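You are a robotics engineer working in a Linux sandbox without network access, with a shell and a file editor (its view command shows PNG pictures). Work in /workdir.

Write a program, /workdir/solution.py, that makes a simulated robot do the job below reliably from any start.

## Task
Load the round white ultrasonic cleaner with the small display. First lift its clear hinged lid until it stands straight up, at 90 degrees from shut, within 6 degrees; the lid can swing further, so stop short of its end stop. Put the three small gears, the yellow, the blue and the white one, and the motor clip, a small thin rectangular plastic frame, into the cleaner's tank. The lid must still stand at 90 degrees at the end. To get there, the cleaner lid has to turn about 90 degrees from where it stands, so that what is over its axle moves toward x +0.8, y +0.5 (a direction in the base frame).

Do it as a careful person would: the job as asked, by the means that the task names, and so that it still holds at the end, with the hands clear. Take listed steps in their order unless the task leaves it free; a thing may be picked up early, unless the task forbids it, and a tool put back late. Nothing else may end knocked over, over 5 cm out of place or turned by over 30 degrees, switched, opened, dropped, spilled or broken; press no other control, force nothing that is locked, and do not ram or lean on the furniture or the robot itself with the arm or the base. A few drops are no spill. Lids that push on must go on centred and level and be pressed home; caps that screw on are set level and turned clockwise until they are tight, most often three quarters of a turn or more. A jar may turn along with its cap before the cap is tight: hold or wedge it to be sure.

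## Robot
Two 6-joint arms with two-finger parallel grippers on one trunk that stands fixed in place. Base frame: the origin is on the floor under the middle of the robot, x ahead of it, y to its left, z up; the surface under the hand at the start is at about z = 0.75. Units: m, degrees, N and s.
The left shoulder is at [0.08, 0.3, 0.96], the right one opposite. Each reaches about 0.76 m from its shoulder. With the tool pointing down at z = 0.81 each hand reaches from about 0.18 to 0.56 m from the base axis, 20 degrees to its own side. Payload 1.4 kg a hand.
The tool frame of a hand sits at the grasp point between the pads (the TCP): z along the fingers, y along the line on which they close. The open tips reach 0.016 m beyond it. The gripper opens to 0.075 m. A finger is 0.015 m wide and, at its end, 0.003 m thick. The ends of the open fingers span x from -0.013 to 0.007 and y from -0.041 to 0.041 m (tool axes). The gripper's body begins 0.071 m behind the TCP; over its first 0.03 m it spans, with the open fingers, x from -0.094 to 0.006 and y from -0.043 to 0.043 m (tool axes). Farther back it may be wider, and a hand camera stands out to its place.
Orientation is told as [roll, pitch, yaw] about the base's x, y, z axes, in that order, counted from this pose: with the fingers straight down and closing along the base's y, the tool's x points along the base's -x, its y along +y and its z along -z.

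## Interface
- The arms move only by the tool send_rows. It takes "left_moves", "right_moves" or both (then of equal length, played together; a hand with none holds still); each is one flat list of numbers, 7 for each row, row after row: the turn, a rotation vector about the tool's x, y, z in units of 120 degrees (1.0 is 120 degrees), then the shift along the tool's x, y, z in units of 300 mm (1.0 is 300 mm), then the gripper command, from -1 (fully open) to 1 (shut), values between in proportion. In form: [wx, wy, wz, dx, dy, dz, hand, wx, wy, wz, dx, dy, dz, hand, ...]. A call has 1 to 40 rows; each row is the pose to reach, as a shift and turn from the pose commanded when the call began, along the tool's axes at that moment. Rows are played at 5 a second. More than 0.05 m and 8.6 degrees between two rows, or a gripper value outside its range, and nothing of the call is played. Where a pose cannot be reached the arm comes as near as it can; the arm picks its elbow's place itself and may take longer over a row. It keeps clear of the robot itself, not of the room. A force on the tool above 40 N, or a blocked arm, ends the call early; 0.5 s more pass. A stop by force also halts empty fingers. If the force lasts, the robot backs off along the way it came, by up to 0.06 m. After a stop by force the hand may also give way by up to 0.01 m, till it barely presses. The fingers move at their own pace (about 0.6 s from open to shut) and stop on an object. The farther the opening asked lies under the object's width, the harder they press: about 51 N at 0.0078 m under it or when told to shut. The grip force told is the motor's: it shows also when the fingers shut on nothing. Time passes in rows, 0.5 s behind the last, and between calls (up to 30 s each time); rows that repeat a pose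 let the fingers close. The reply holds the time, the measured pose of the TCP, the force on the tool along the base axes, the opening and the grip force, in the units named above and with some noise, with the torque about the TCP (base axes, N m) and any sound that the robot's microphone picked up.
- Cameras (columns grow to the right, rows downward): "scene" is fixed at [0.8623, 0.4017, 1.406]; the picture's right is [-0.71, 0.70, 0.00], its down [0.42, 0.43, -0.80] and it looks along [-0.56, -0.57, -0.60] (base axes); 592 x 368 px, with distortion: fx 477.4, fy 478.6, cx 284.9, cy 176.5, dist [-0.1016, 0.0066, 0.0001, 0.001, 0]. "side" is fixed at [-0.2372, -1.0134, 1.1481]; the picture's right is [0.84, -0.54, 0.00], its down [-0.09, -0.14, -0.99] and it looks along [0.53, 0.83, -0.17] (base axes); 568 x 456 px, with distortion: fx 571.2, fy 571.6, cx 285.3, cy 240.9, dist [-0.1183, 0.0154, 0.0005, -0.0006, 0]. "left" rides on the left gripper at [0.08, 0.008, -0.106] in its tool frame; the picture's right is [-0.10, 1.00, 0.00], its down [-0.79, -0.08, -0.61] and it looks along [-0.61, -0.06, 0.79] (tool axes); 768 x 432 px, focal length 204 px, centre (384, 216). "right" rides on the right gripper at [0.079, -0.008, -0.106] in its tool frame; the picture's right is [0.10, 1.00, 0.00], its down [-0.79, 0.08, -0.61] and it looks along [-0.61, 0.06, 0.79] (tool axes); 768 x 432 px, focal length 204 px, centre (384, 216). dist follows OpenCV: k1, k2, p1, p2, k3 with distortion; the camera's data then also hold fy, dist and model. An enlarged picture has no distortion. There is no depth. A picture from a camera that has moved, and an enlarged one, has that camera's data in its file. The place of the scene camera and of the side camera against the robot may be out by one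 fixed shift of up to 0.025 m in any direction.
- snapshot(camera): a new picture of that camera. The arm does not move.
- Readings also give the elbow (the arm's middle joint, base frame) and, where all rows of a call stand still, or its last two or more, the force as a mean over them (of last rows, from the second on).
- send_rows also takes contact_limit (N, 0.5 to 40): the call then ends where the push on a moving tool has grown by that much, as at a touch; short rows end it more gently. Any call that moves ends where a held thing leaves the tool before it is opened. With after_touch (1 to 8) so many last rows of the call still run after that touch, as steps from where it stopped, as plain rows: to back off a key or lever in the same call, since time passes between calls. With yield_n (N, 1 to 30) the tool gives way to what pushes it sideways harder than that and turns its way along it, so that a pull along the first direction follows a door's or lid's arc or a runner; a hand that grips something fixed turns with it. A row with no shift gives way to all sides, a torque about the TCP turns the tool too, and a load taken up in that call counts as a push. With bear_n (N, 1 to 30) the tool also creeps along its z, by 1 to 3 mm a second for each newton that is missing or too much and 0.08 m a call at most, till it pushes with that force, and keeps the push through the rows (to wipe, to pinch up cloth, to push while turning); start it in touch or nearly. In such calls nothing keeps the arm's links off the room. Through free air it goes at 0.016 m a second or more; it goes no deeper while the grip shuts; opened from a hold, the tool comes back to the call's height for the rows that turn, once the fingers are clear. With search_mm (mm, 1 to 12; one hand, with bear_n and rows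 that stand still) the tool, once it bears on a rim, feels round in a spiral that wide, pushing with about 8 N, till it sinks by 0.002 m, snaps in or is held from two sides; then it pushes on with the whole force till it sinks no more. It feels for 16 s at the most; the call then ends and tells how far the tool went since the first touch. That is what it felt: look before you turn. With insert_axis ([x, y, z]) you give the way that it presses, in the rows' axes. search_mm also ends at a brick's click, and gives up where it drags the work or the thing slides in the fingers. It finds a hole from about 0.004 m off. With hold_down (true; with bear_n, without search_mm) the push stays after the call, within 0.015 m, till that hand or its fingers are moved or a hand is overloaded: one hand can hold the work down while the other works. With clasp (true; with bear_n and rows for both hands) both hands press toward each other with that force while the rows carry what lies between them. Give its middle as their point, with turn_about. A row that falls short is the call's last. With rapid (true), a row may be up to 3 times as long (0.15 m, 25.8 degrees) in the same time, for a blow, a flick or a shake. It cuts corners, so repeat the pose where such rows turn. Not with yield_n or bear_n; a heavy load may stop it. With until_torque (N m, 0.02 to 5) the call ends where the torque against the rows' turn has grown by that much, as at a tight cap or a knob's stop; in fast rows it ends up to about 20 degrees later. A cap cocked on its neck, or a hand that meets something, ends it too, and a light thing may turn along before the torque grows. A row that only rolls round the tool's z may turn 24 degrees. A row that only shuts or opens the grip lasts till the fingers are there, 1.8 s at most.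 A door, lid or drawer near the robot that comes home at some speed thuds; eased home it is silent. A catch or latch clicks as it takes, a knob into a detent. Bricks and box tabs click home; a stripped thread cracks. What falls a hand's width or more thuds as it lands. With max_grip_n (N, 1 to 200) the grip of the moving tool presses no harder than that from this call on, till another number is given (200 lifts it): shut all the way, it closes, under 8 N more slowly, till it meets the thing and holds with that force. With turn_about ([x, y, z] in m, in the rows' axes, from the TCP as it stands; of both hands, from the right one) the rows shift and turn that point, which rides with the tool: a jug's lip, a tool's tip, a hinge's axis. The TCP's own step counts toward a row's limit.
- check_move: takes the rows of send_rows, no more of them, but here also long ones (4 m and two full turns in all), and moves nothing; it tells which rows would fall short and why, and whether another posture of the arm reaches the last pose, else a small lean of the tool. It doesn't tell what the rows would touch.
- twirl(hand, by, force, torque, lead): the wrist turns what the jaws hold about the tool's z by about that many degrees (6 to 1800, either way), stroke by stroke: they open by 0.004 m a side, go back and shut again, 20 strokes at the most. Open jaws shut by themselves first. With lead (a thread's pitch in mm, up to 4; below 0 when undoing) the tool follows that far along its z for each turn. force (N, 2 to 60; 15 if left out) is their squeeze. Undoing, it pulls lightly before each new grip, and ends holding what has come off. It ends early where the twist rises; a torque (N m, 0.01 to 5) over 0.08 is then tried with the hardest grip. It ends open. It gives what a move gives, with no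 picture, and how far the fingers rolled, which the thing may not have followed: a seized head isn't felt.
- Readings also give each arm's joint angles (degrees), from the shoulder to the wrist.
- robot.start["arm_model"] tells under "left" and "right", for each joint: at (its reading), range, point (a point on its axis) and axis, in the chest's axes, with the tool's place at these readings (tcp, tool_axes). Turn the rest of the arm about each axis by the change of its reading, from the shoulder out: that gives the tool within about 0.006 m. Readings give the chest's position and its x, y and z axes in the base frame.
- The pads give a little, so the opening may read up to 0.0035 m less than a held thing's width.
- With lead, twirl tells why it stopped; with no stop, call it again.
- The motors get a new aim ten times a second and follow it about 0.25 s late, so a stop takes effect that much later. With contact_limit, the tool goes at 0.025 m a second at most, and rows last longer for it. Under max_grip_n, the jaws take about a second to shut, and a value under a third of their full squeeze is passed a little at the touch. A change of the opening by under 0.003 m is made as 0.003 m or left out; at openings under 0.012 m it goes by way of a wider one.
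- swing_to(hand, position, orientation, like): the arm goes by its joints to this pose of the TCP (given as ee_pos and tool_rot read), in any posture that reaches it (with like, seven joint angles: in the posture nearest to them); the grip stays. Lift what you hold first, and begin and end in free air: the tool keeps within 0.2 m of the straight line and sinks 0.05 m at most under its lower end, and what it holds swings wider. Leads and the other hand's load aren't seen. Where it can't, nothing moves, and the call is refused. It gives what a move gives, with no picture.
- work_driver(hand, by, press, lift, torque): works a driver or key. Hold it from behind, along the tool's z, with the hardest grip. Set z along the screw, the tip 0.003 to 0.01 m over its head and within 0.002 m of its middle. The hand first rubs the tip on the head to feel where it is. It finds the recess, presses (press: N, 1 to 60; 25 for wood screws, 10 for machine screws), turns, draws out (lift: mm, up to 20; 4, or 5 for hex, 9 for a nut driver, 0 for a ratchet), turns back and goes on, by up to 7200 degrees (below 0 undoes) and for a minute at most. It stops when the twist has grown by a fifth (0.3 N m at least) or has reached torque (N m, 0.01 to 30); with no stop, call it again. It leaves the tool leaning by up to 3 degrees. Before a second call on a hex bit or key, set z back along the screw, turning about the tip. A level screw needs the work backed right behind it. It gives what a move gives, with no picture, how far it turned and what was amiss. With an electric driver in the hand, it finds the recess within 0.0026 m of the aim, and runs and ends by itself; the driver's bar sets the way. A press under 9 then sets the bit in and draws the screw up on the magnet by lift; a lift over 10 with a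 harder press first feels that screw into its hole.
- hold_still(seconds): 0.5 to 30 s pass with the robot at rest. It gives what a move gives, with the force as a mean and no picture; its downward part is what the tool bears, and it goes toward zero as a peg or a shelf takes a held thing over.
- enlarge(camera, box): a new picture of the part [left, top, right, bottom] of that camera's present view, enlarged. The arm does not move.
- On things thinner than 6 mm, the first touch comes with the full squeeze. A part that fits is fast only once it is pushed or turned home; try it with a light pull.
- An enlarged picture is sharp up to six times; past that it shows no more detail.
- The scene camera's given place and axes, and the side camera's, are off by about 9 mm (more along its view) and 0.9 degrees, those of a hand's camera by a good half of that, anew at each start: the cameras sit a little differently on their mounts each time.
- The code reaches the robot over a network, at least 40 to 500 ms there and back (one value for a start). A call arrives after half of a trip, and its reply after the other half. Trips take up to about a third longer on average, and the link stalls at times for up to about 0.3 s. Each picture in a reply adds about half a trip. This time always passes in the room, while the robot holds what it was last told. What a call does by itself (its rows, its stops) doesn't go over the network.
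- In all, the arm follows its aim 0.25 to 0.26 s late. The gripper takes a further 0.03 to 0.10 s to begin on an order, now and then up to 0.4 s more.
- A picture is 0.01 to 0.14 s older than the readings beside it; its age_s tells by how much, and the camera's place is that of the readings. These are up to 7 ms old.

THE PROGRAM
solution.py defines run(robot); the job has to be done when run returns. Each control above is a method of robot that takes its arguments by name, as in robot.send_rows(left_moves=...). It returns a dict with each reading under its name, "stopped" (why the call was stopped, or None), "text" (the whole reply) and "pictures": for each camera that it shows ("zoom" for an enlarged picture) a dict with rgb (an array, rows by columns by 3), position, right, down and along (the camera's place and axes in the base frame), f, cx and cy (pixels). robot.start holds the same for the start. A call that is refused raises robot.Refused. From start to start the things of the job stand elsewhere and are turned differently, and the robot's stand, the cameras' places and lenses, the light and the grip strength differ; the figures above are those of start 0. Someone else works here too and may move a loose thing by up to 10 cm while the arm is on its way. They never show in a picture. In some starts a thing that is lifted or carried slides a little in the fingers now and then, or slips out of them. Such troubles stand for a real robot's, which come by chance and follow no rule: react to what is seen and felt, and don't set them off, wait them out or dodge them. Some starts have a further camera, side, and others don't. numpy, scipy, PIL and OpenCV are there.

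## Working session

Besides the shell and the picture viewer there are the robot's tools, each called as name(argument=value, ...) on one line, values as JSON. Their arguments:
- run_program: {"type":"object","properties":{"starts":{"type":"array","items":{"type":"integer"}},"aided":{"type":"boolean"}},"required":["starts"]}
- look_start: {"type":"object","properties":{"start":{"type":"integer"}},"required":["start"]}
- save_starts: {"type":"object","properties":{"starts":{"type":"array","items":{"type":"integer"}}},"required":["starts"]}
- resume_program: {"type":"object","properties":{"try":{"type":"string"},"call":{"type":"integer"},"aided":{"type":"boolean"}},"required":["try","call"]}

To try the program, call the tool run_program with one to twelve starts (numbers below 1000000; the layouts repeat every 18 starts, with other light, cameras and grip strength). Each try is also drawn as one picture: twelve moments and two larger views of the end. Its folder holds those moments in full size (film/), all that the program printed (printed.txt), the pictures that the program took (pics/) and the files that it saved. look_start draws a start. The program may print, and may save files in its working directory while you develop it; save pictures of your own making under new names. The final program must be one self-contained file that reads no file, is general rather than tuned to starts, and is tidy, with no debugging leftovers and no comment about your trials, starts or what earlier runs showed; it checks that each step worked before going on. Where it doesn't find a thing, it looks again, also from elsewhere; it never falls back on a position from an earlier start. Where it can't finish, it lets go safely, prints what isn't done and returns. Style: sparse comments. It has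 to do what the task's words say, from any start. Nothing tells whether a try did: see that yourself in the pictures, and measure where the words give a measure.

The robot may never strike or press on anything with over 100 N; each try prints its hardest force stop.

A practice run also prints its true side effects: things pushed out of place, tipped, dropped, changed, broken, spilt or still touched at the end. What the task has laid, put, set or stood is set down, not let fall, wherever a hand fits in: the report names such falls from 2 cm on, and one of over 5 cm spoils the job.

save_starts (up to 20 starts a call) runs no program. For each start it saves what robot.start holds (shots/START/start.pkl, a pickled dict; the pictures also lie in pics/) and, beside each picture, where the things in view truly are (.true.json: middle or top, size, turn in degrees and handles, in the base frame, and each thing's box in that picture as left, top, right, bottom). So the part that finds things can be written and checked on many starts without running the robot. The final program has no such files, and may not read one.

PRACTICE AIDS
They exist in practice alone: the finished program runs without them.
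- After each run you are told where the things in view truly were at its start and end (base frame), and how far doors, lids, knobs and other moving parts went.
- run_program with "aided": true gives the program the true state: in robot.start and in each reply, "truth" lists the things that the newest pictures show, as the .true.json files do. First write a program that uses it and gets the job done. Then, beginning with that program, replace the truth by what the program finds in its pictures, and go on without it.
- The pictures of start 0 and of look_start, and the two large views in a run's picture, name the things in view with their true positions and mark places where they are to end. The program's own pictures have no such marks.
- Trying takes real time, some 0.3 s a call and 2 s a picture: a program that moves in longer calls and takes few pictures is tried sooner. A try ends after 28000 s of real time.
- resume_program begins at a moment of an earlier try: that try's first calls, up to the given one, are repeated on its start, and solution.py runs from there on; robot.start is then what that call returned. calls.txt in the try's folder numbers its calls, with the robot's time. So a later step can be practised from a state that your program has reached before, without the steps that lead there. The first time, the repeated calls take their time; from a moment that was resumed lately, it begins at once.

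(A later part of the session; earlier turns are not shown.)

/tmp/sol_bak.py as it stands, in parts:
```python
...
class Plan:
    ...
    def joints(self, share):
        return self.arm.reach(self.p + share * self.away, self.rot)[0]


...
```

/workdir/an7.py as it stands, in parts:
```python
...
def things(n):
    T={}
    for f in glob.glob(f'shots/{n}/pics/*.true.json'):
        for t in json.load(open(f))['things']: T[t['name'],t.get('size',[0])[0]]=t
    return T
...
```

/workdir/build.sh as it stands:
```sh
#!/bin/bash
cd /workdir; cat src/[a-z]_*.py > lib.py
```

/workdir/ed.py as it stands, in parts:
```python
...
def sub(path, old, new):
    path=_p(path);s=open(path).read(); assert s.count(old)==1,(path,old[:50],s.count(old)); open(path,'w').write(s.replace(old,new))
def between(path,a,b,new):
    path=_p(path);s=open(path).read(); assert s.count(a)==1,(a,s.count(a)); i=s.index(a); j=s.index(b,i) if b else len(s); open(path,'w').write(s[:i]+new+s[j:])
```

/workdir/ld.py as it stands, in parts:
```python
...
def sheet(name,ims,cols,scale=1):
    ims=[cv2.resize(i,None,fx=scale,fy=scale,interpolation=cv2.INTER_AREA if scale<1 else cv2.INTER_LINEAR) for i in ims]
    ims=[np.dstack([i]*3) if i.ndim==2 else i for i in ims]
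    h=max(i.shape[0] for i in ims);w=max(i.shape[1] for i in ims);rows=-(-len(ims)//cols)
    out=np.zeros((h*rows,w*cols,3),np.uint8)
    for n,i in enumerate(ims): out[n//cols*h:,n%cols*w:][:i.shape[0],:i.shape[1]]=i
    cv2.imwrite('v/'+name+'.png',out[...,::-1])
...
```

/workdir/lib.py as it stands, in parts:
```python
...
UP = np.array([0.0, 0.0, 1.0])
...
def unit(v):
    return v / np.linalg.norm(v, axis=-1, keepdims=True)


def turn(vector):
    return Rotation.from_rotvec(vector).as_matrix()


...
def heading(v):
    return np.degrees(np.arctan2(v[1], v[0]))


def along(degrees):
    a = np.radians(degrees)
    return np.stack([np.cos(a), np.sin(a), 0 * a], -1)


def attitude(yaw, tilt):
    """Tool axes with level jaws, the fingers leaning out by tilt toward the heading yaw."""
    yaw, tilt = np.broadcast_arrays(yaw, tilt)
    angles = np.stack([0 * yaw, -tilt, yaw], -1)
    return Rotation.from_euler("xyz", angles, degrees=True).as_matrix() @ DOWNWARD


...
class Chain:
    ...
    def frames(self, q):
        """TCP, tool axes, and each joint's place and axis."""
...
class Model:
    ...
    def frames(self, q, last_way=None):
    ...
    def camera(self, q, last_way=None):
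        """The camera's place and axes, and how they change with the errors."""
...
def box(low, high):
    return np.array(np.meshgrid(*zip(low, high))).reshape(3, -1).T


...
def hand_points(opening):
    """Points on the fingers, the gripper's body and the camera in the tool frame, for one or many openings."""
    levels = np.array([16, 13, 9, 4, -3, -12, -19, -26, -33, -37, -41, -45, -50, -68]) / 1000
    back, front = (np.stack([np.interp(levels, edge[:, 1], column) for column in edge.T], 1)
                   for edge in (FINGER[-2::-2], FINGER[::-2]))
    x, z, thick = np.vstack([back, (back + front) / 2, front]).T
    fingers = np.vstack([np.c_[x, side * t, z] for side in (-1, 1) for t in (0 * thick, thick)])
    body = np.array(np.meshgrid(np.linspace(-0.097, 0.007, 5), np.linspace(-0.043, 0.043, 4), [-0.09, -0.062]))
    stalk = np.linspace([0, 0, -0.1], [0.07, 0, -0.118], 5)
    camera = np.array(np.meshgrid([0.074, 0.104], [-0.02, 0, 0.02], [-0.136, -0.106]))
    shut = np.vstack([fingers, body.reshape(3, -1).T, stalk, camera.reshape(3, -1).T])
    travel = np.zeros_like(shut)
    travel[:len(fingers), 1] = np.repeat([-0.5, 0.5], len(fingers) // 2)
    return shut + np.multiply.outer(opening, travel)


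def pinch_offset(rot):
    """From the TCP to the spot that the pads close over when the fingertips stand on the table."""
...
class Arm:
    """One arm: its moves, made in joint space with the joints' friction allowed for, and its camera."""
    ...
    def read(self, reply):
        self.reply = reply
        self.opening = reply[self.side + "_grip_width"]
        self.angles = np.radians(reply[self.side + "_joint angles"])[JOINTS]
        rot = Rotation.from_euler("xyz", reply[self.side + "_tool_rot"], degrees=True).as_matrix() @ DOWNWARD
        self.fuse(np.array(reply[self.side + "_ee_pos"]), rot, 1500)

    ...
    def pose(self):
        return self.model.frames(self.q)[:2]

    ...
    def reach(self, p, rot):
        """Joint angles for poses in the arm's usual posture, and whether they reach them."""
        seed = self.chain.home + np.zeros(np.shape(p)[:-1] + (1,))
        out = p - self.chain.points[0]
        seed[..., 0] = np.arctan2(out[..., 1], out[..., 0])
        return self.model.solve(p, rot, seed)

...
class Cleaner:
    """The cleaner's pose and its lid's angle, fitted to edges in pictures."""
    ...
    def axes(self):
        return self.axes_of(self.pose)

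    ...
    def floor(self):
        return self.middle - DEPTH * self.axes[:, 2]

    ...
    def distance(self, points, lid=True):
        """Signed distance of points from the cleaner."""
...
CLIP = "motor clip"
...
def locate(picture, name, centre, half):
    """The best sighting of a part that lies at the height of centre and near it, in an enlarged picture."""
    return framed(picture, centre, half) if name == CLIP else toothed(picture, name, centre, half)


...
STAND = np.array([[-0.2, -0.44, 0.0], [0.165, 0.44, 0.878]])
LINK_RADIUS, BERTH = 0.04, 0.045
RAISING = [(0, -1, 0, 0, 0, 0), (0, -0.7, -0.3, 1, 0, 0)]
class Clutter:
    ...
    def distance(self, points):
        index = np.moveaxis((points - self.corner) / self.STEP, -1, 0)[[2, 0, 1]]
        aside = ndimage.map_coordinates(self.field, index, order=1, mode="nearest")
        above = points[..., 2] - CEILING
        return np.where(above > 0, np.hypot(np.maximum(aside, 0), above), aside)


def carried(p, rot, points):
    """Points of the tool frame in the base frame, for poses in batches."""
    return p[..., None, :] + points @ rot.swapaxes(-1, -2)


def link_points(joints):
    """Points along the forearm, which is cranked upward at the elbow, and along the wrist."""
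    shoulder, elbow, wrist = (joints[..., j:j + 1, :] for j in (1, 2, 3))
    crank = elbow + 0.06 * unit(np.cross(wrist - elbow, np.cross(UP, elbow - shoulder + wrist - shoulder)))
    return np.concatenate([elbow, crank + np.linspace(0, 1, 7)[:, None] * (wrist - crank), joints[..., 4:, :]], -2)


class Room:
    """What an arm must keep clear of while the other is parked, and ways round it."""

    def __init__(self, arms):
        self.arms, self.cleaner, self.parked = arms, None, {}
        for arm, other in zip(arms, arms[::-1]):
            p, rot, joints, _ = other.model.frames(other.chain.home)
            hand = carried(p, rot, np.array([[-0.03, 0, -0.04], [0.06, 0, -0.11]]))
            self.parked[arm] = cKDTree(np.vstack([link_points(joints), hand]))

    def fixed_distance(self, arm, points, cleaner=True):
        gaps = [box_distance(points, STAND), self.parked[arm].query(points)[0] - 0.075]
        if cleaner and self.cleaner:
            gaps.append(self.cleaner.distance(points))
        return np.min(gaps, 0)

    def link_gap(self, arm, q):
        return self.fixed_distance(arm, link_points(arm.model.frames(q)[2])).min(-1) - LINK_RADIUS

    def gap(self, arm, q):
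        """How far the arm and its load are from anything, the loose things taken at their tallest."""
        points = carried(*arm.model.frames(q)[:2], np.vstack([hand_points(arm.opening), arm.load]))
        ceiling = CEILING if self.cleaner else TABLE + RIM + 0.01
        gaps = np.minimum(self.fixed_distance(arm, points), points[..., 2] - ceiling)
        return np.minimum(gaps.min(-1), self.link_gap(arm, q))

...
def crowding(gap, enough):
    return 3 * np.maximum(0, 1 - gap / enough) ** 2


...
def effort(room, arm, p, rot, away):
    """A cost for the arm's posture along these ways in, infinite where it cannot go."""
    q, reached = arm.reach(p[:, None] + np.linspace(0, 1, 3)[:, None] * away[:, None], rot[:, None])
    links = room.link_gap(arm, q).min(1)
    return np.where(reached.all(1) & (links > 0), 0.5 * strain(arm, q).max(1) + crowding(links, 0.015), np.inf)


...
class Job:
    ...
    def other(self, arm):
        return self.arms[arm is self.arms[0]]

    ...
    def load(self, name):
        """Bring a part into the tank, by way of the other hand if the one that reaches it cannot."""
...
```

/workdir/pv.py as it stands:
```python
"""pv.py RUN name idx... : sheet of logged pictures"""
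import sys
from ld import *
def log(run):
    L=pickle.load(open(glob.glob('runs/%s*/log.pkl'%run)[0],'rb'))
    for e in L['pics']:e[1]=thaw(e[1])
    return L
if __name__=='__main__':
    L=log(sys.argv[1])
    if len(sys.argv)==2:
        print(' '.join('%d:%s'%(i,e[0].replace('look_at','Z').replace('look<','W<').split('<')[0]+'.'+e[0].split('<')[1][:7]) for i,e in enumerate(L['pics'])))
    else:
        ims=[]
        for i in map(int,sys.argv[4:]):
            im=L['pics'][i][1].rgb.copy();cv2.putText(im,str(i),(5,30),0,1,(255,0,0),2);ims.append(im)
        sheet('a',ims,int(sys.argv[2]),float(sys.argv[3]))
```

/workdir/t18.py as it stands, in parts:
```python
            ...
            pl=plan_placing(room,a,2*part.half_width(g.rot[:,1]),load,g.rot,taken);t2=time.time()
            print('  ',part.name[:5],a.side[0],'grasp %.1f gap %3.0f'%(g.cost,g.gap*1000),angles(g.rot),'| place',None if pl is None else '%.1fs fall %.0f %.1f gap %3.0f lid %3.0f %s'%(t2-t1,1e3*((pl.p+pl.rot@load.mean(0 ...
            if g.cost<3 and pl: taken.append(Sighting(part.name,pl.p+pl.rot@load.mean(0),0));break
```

```bash
cd /workdir && cp -r src src_014 && python3 - <<'E'
from ed import *
between('g_room','def link_points(joints):','class Room:','''def link_balls(rot, joints, axes):
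    """The middles of balls that fill the cranked forearm, the wrist, and the motor that juts out from it."""
    shoulder, elbow, wrist, motor, roll = (joints[..., j:j + 1, :] for j in range(1, 6))
    crank = elbow + 0.06 * unit(np.cross(wrist - elbow, np.cross(UP, elbow - shoulder + wrist - shoulder)))
    forearm = crank + np.linspace(0, 1, 7)[:, None] * (wrist - crank)
    barrel = roll + np.linspace(-0.04, 0.04, 3)[:, None] * rot[..., None, :, 2]
    across, inward = axes[..., 3, :], axes[..., 4, :]
    motor = motor + MOTOR @ np.stack([across, np.cross(across, inward), -inward], -2)
    return np.concatenate([elbow, forearm, barrel, motor], -2)


''')
sub('g_room','LINK_RADIUS, BERTH = 0.04, 0.045','''MOTOR = np.vstack([0.021 * along(np.arange(0, 360, 45)) + 0.04 * UP, 0.018 * UP])
LINK_RADII, BERTH = np.repeat([0.04, 0.034, 0.012, 0.033], [8, 3, 8, 1]), 0.045''')
sub('g_room','''            p, rot, joints, _ = other.model.frames(other.chain.home)
            hand = carried(p, rot, np.array([[-0.03, 0, -0.04], [0.06, 0, -0.11]]))
            self.parked[arm] = cKDTree(np.vstack([link_points(joints), hand]))''','''            p, rot, joints, axes = other.model.frames(other.chain.home)
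            hand = carried(p, rot, np.array([[-0.03, 0, -0.04], [0.06, 0, -0.11]]))
            self.parked[arm] = cKDTree(np.vstack([link_balls(rot, joints, axes)[LINK_RADII > 0.03], hand]))''')
sub('g_room','return self.fixed_distance(arm, link_points(arm.model.frames(q)[2])).min(-1) - LINK_RADIUS','return (self.fixed_distance(arm, link_balls(*arm.model.frames(q)[1:])) - LINK_RADII).min(-1)')
sub('c_hand','''    shut = np.vstack([fingers, body.reshape(3, -1).T, stalk, camera.reshape(3, -1).T])''','''    knob = box((-0.093, -0.015, -0.115), (-0.075, 0.015, -0.1))
    shut = np.vstack([fingers, body.reshape(3, -1).T, stalk, camera.reshape(3, -1).T, knob[::2]])''')
sub('h_plans','crowding(links, 0.015), np.inf)','crowding(links, 0.022), np.inf)')
sub('h_plans','(links > 0), 0.5','(links > 0.002), 0.5')
E
cat ed.py; ./build.sh; python3 - <<'E'
import re
s=open('/workdir/t18.py').read()
s=s.replace("'%.1fs fall %.0f %.1f gap %3.0f lid %3.0f %s'%(t2-t1,","'link %.0f %.1fs fall %.0f %.1f gap %3.0f lid %3.0f %s'%(1e3*room.link_gap(a,a.reach(pl.p+np.linspace(0,1,9)[:,None]*pl.away,pl.rot)[0]).min(),t2-t1,")
open('/workdir/t18.py','w').write(s)
E
python3 t18.py 0 17 8 13 15 10 4
```

```text
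import glob
def _p(path): return glob.glob('/workdir/src/'+path.replace('.py','')+'*.py')[0]
def sub(path, old, new):
    path=_p(path);s=open(path).read(); assert s.count(old)==1,(path,old[:50],s.count(old)); open(path,'w').write(s.replace(old,new))
def between(path,a,b,new):
    path=_p(path);s=open(path).read(); assert s.count(a)==1,(a,s.count(a)); i=s.index(a); j=s.index(b,i) if b else len(s); open(path,'w').write(s[:i]+new+s[j:])
0    yello r grasp 0.1 gap  95 y14 t10 l0 | place link 15 2.7s fall 9 2.0 gap   7 lid  24 y-44 t15 l18
   blue  r grasp 0.1 gap 120 y11 t10 l0 | place link 18 3.1s fall 9 2.1 gap   6 lid  23 y-40 t36 l17
   white r grasp 0.3 gap 150 y8 t20 l0 | place link 17 2.9s fall 8 2.2 gap   7 lid  19 y-34 t29 l13
   motor r grasp 0.4 gap  32 y-47 t10 l-0 | place link 15 3.4s fall 11 3.4 gap   7 lid  22 y111 t24 l-18
17    yello r grasp 0.5 gap 145 y5 t25 l0 | place link 16 3.3s fall 8 1.7 gap   8 lid  24 y-26 t26 l15
   blue  r grasp 0.3 gap  16 y22 t20 l-0 | place link 20 2.6s fall 9 2.0 gap   7 lid  19 y-23 t32 l17
   white r grasp 0.1 gap  60 y15 t10 l-0 | place link 17 2.5s fall 9 2.0 gap   7 lid  25 y123 t30 l-19
   motor r grasp 0.3 gap  40 y-44 t10 l0 | place link 13 2.7s fall 11 3.6 gap   7 lid  18 y125 t22 l-18
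8    yello r grasp 0.1 gap  51 y18 t10 l0 | place link 19 2.8s fall 9 1.7 gap   8 lid  21 y-13 t19 l17
   blue  r grasp 0.1 gap 111 y8 t10 l-0 | place link 26 2.7s fall 9 1.9 gap   7 lid  22 y-11 t35 l17
   white r grasp 0.1 gap 197 y-0 t10 l-0 | place link 18 2.7s fall 9 2.2 gap   6 lid  25 y-12 t34 l10
   motor r grasp 0.1 gap  94 y-0 t10 l0 | place link 14 2.5s fall 11 3.5 gap   7 lid  19 y-18 t24 l16
13    yello r grasp 0.2 gap  81 y22 t15 l-0 | place link 17 2.7s fall 8 1.6 gap   8 lid  25 y-22 t21 l17
   blue  r grasp 0.1 gap  43 y30 t10 l0 | place link 18 3.6s fall 9 1.9 gap   7 lid  23 y-19 t37 l15
   white r grasp 0.2 gap 179 y9 t15 l0 | place link 18 3.5s fall 9 2.2 gap   7 lid  22 y128 t27 l-21
   motor r grasp 0.2 gap  68 y63 t10 l0 | place link 19 2.7s fall 11 3.5 gap   6 lid  19 y-22 t25 l18
15    yello r grasp 0.1 gap 108 y14 t10 l0 | place link 17 3.2s fall 8 2.0 gap   6 lid  25 y-23 t25 l15
   blue  r grasp 0.1 gap  92 y4 t10 l-0 | place link 14 3.2s fall 8 1.8 gap   7 lid  26 y-31 t15 l19
   white r grasp 0.1 gap 116 y17 t10 l0 | place link 21 3.6s fall 10 2.2 gap   7 lid  25 y-26 t31 l20
   motor r grasp 0.7 gap   8 y-5 t-10 l0 | place link 11 3.8s fall 13 5.6 gap   4 lid  27 y-45 t12 l15
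10    yello r grasp 0.1 gap  64 y21 t10 l-0 | place link 20 3.8s fall 8 1.4 gap   9 lid  23 y85 t20 l-15
   blue  r grasp 0.1 gap  97 y13 t10 l0 | place link 19 3.9s fall 8 1.9 gap   7 lid  23 y100 t12 l-19
   white r grasp 0.8 gap 149 y11 t40 l0 | place link 21 3.3s fall 8 1.6 gap   7 lid  20 y78 t37 l-7
   motor r grasp 0.3 gap  54 y107 t10 l0 | place link 19 3.3s fall 9 3.0 gap   5 lid  21 y90 t16 l-14
4    yello r grasp 0.1 gap  54 y22 t10 l0 | place link 16 3.9s fall 8 1.9 gap   7 lid  24 y-19 t28 l13
   blue  r grasp 0.1 gap 130 y12 t10 l0 | place link 19 3.6s fall 9 1.8 gap   7 lid  23 y-24 t24 l21
   white r grasp 0.5 gap 156 y11 t25 l0 | place link 19 3.7s fall 10 1.8 gap   8 lid  24 y-23 t15 l20
   motor r grasp 0.3 gap   9 y19 t15 l0 | place link 31 3.6s fall 9 4.8 gap   3 lid   9 y54 t34 l-7
```

```bash
cd /workdir && cat > t33.py <<'E'
import sys,types
from an7 import *
np.set_printoptions(precision=0,suppress=True,linewidth=220)
for n in map(int,sys.argv[2:]):
    s=pickle.load(open(f'shots/{n}/start.pkl','rb'));T=things(n);rb=types.SimpleNamespace(start=s)
    arms=[Arm(rb,'right'),Arm(rb,'left')];room=Room(arms)
    l=T['cleaner lid',0];piv=np.array(l['pivot']);u=unit((np.array(l['handles'][0])-piv)*[1,1,0])
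    c=Cleaner(piv+.069*u,0.);c.pose[5]=np.radians(heading(u));room.cleaner=c;c.angle=90.
    xs=np.arange(-36,37,12)/1000
    for a in arms:
        out=np.full((len(xs),len(xs)),np.nan)
        radial=heading(c.middle-a.chain.points[0])
        yaw,tilt,lean=(g.ravel() for g in np.meshgrid(np.arange(-120,121,8),np.arange(-5,56,6),[-float(sys.argv[1]),0,float(sys.argv[1])]))
        rot=attitude(radial+yaw,tilt)@turn(np.radians(lean)[:,None]*[1,0,0]);hand=hand_points(0.024)
        for i,x in enumerate(xs):
          for j,y in enumerate(xs):
            if np.hypot(x,y)>.042: continue
            p=c.floor+c.axes@[x,y,0]-pinch_offset(rot)
            away=np.tile(.085*UP,(len(p),1));gap=np.inf
            for share in (0,.3,.6,1):
                pts=np.maximum(carried(p+share*away,rot,hand),[-9,-9,c.floor[2]+.015]);gap=np.minimum(gap,c.distance(pts).min(1))
            k=np.argsort(-gap)[:150]
            q,ok=a.reach(p[k,None]+np.linspace(0,1,3)[:,None]*away[k,None],rot[k,None])
            g=np.where(ok.all(1),np.minimum(gap[k],room.link_gap(a,q).min(1)),-.099)
            out[i,j]=g.max()*1000
        print(n,a.side,'rows x (toward tab), cols y');print(out)
E
python3 t33.py 5 0 10
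```

```text
0 right rows x (toward tab), cols y
[[nan nan  2.  2.  2. nan nan]
 [nan  3.  1.  1.  1.  3. nan]
 [ 2.  1.  2.  4.  2.  1.  1.]
 [-1.  1.  2.  1.  2.  1. -1.]
 [-5. -3.  0. -0.  0. -3. -6.]
 [nan -5. -3. -3. -3. -5. nan]
 [nan nan -5. -6. -5. nan nan]]
0 left rows x (toward tab), cols y
[[nan nan  2.  4.  2. nan nan]
 [nan -0.  1.  2.  1.  2. nan]
 [-3.  1.  5.  7.  6.  4.  2.]
 [-4.  4.  7.  9.  9.  5.  3.]
 [-5.  1.  4.  5.  7.  4.  2.]
 [nan -2.  0.  1.  0.  1. nan]
 [nan nan -3. -1. -2. nan nan]]
10 right rows x (toward tab), cols y
[[nan nan  2.  4.  2. nan nan]
 [nan  2.  1.  1.  1.  2. nan]
 [ 2.  4.  2.  4.  2.  1. -3.]
 [-0.  3.  3.  4.  1. -2. -5.]
 [-4. -2.  0.  3.  0. -2. -5.]
 [nan -5. -1. -0. -2. -5. nan]
 [nan nan -5. -6. -5. nan nan]]
10 left rows x (toward tab), cols y
[[nan nan  2.  3.  2. nan nan]
 [nan  3.  2.  2.  1.  2. nan]
 [-2.  2.  4.  7.  7.  5.  2.]
 [-1.  4.  7.  9.  9.  6.  4.]
 [-2.  1.  4.  6.  6.  3.  0.]
 [nan -1.  0.  1. -0.  0. nan]
 [nan nan -3. -1. -3. nan nan]]
```

```bash
cd /workdir && grep -n "swing_to" runs/013_start21/calls.txt runs/014_start53/calls.txt; cat > solution.py <<'E'
def run(robot):
    print(sorted(robot.start.keys()))
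    robot.hold_still(seconds=1)
E
```

```text
runs/013_start21/calls.txt:92:92 209.1 s swing_to
runs/014_start53/calls.txt:216:216 469.8 s swing_to
```

resume_program(try="013_start21", call=92)

```text
start 21: the program ran to its end; ended at 211 s after 1 calls; force stops 0; side effects: spur gear was dropped, not set down; spur gear was let fall 8 cm into its place; picture: runs/016_start21/film.png
truly, at the start (base frame, m): cleaner lid middle [0.434, 0.023, 0.842], turned to -0.0 degrees (shut 0.0, open 105.0); spur gear middle [0.518, -0.144, 0.753], turned 162.0 degrees; ultrasonic cleaner middle [0.419, 0.013, 0.794], turned -57.0 degrees; spur gear middle [0.387, -0.168, 0.753], turned 176.0 degrees; spur gear middle [0.588, -0.27, 0.753], turned -27.0 degrees; motor clip middle [0.24, -0.205, 0.753], turned -30.0 degrees; running chassis front left wheel middle [0.445, -0.327, 0.79], turned to 0.0 degrees (shut 0.0, open 360.0); car power switch middle [0.467, -0.35, 0.8], slid to 0.0 (shut 0.0, open 0.008); sponge middle [0.336, -0.315, 0.762]; running chassis front right wheel middle [0.499, -0.302, 0.79], turned to 0.0 degrees (shut 0.0, open 360.0); running chassis middle [0.491, -0.357, 0.791], turned 25.0 degrees; running chassis drive gear middle [0.502, -0.377, 0.791], turned to 0.0 degrees (shut 0.0, open 360.0); running chassis pinion gear middle [0.495, -0.39, 0.79], turned to 0.0 degrees (shut 0.0, open 360.0); pit stand middle [0.491, -0.357, 0.765], turned 25.0 degrees; running chassis rear left wheel middle [0.484, -0.412, 0.79], turned to 0.0 degrees (shut 0.0, open 360.0); running chassis rear right wheel middle [0.538, -0.387, 0.79], turned to 0.0 degrees (shut 0.0, open 360.0)
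truly, at the end (base frame, m): cleaner lid middle [0.493, 0.061, 0.91], turned to 90.3 degrees (shut 0.0, open 105.0); spur gear middle [0.449, 0.023, 0.787], turned 140.0 degrees; ultrasonic cleaner middle [0.419, 0.013, 0.794], turned -57.0 degrees; spur gear middle [0.442, -0.01, 0.792], turned -81.0 degrees; spur gear middle [0.588, -0.27, 0.753], turned -27.0 degrees; motor clip middle [0.24, -0.205, 0.753], turned -30.0 degrees; cleaner start button middle [0.376, -0.043, 0.786], slid to -0.0 (shut 0.0, open 0.002); ultrasonic cleaner cord middle [0.503, 0.086, 0.774]; ultrasonic cleaner plug middle [0.548, 0.124, 0.793], turned -45.0 degrees; pocket scale middle [0.6, -0.086, 0.759], turned -45.0 degrees; scale tare button middle [0.597, -0.14, 0.765], slid to -0.0 (shut 0.0, open 0.002); running chassis front right wheel middle [0.499, -0.302, 0.79], turned to 0.0 degrees (shut 0.0, open 360.0); running chassis front left wheel middle [0.445, -0.327, 0.79], turned to 0.0 degrees (shut 0.0, open 360.0); sponge middle [0.336, -0.315, 0.762]; car power switch middle [0.467, -0.35, 0.8], slid to 0.0 (shut 0.0, open 0.008); running chassis middle [0.491, -0.357, 0.791], turned 25.0 degrees
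truly, parts that move: cleaner lid turns from 0 (shut) to 105 (open) degrees: -0 at the start, -0 to 90.3 on the way, 90.3 at the end; running chassis front left wheel turns from 0 (shut) to 360 (open) degrees: 0 at the start, 0 to 0 on the way, 0 at the end; car power switch slides from 0 (shut) to 8 (open) mm: 0 at the start, 0 to 0 on the way, 0 at the end; running chassis front right wheel turns from 0 (shut) to 360 (open) degrees: 0 at the start, 0 to 0 on the way, 0 at the end; running chassis drive gear turns from 0 (shut) to 360 (open) degrees: 0 at the start, 0 to 0 on the way, 0 at the end; running chassis pinion gear turns from 0 (shut) to 360 (open) degrees: 0 at the start, 0 to 0 on the way, 0 at the end; running chassis rear left wheel turns from 0 (shut) to 360 (open) degrees: 0 at the start, 0 to 0 on the way, 0 at the end; running chassis rear right wheel turns from 0 (shut) to 360 (open) degrees: 0 at the start, 0 to 0 on the way, 0 at the end
['arm_model', 'chest axes', 'chest position', 'clock', 'left_ee_pos', 'left_elbow', 'left_ft_force', 'left_grip_force', 'left_grip_width', 'left_joint angles', 'left_tool_rot', 'left_wrist_torque', 'pictures', 'right_ee_pos', 'right_elbow', 'right_ft_force', 'right_grip_force', 'right_grip_width', 'right_joint angles', 'right_tool_rot', 'right_wrist_torque', 'stopped', 'text']
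```

```bash
cd /workdir && cat > t34.py <<'E'
import sys
from pv import *
NM={.018:'yellow gear',.015:'blue gear',.016:'white gear',.032:CLIP}
ims=[]
for run in sys.argv[1:]:
    L=log(run);P=L['pics']
    for i,e in enumerate(P):
        if not e[0].startswith('look_at<find_in_tank'): continue
        pic=e[1];c=Cleaner((0,0),0);c.pose,c.angle=e[2]
        T=P[min(i+1,len(P)-1)][4];lid=T['cleaner lid',0];piv=np.array(lid['pivot']);true_mid=piv+.069*c.axes[:,0]
        out=[]
        for k,t in T.items():
            if k[1] in NM and np.linalg.norm((np.array(t['centre'])-true_mid)[:2])<.055 and t['centre'][2]<.81:
                at=c.floor+(np.array(t['centre'])-true_mid)*[1,1,0]
                s=locate(pic,NM[k[1]],at+[.003,-.003,0],0.012)
                out.append('%s %.2f %s t%s'%(NM[k[1]][:3],s.score,((s.place-at)[:2]*1000).round(0),t.get('tilt')))
        print(run[-2:],i,' | '.join(out))
        last=pic
    ims.append(last.rgb[:,168:600])
sheet('a',ims,4,0.9)
E
python3 t34.py 014_start36 014_start40 014_start42 014_start44 014_start46 014_start49 014_start51 014_start53
```

```text
36 22 yel 0.14 [-4. -7.] t3
36 29 yel 0.15 [-7. -8.] t3 | blu 0.66 [-3. -0.] t3
36 36 yel 0.24 [-4.  1.] t3 | blu 0.75 [-3. -0.] t3 | whi 0.68 [-3. -0.] t3
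40 21 yel 0.59 [-0.  1.] t0
40 28 yel 0.37 [-1.  1.] t0 | blu 0.83 [0. 1.] t0
40 35 yel 0.61 [0. 1.] t0 | blu 0.80 [0. 1.] t0 | whi 0.77 [0. 0.] t0
40 42 yel 0.52 [ 1. -0.] t0 | blu 0.02 [  2. -14.] t0 | whi 0.61 [ 1. -1.] t0 | mot 0.79 [0. 1.] t12
42 22 yel 0.39 [-1.  2.] t0
42 29 yel 0.50 [0. 3.] t0 | blu 0.82 [-1.  2.] t0
42 36 yel 0.40 [-1.  2.] t0 | blu 0.63 [-1.  3.] t0 | whi 0.65 [-0.  2.] t13
42 43 yel 0.34 [-1.  2.] t0 | blu 0.50 [-2.  2.] t0 | whi 0.47 [-0.  2.] t12 | mot 0.62 [2. 5.] t14
44 22 yel 0.38 [1. 0.] t0
44 29 yel 0.60 [ 1. -1.] t0 | blu 0.70 [ 1. -0.] t0
44 44 yel 0.59 [1. 0.] t0 | blu 0.86 [1. 1.] t0 | whi 0.75 [1. 1.] t0
44 51 yel 0.74 [1. 1.] t0 | blu 0.57 [1. 1.] t0 | whi 0.62 [ 0. -0.] t0 | mot 0.88 [ 1. -2.] t11
46 21 yel 0.68 [-1.  1.] t0
46 28 yel 0.46 [-1.  1.] t0 | blu 0.71 [0. 1.] t0
46 41 yel 0.54 [-1.  1.] t0 | blu 0.64 [0. 2.] t0 | whi 0.48 [-1.  1.] t0
46 47 yel 0.46 [-1.  1.] t0 | blu 0.56 [0. 2.] t0 | whi 0.50 [-1.  0.] t0
46 49 yel 0.77 [1. 2.] t0 | blu 0.80 [1. 2.] t0 | whi 0.55 [0. 2.] t0
46 58 yel 0.53 [-0.  0.] t0 | blu 0.70 [1. 1.] t0 | whi 0.45 [-0. -0.] t0 | mot 1.19 [-1.  3.] t171
49 22 yel 0.47 [-0.  0.] t0
49 29 yel 0.54 [0. 1.] t0 | blu 0.74 [ 1. -1.] t0
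49 41 yel 0.77 [0. 1.] t0 | blu 0.74 [1. 0.] t0 | whi 0.90 [1. 1.] t0
49 56 yel 0.50 [1. 0.] t0 | blu 0.55 [0. 1.] t0 | whi 0.46 [0. 0.] t0 | mot 0.85 [ 0. -2.] t0
51 21 yel 0.15 [-3. -7.] t0
51 28 yel 0.55 [-1.  1.] t0 | blu 0.73 [-1.  1.] t0
51 35 yel 0.20 [-3. -6.] t0 | blu 0.54 [-2.  2.] t0 | whi 0.63 [-1.  1.] t0
51 70 yel 0.19 [-3. -7.] t0 | blu 0.41 [-1.  1.] t0 | whi 0.53 [-1.  1.] t0 | mot 0.75 [-3.  5.] t5
53 21 yel 0.17 [-2. -7.] t0
53 28 yel 0.61 [1. 1.] t0 | blu 0.82 [1. 1.] t0
53 50 yel 0.67 [-0. -1.] t0 | blu 0.85 [ 0. -1.] t0 | whi 0.39 [ 1. -0.] t0
53 57 yel 0.53 [ 0. -0.] t0 | blu 0.49 [1. 0.] t0 | whi 0.49 [1. 0.] t0 | mot 0.69 [ 0. -3.] t0
```

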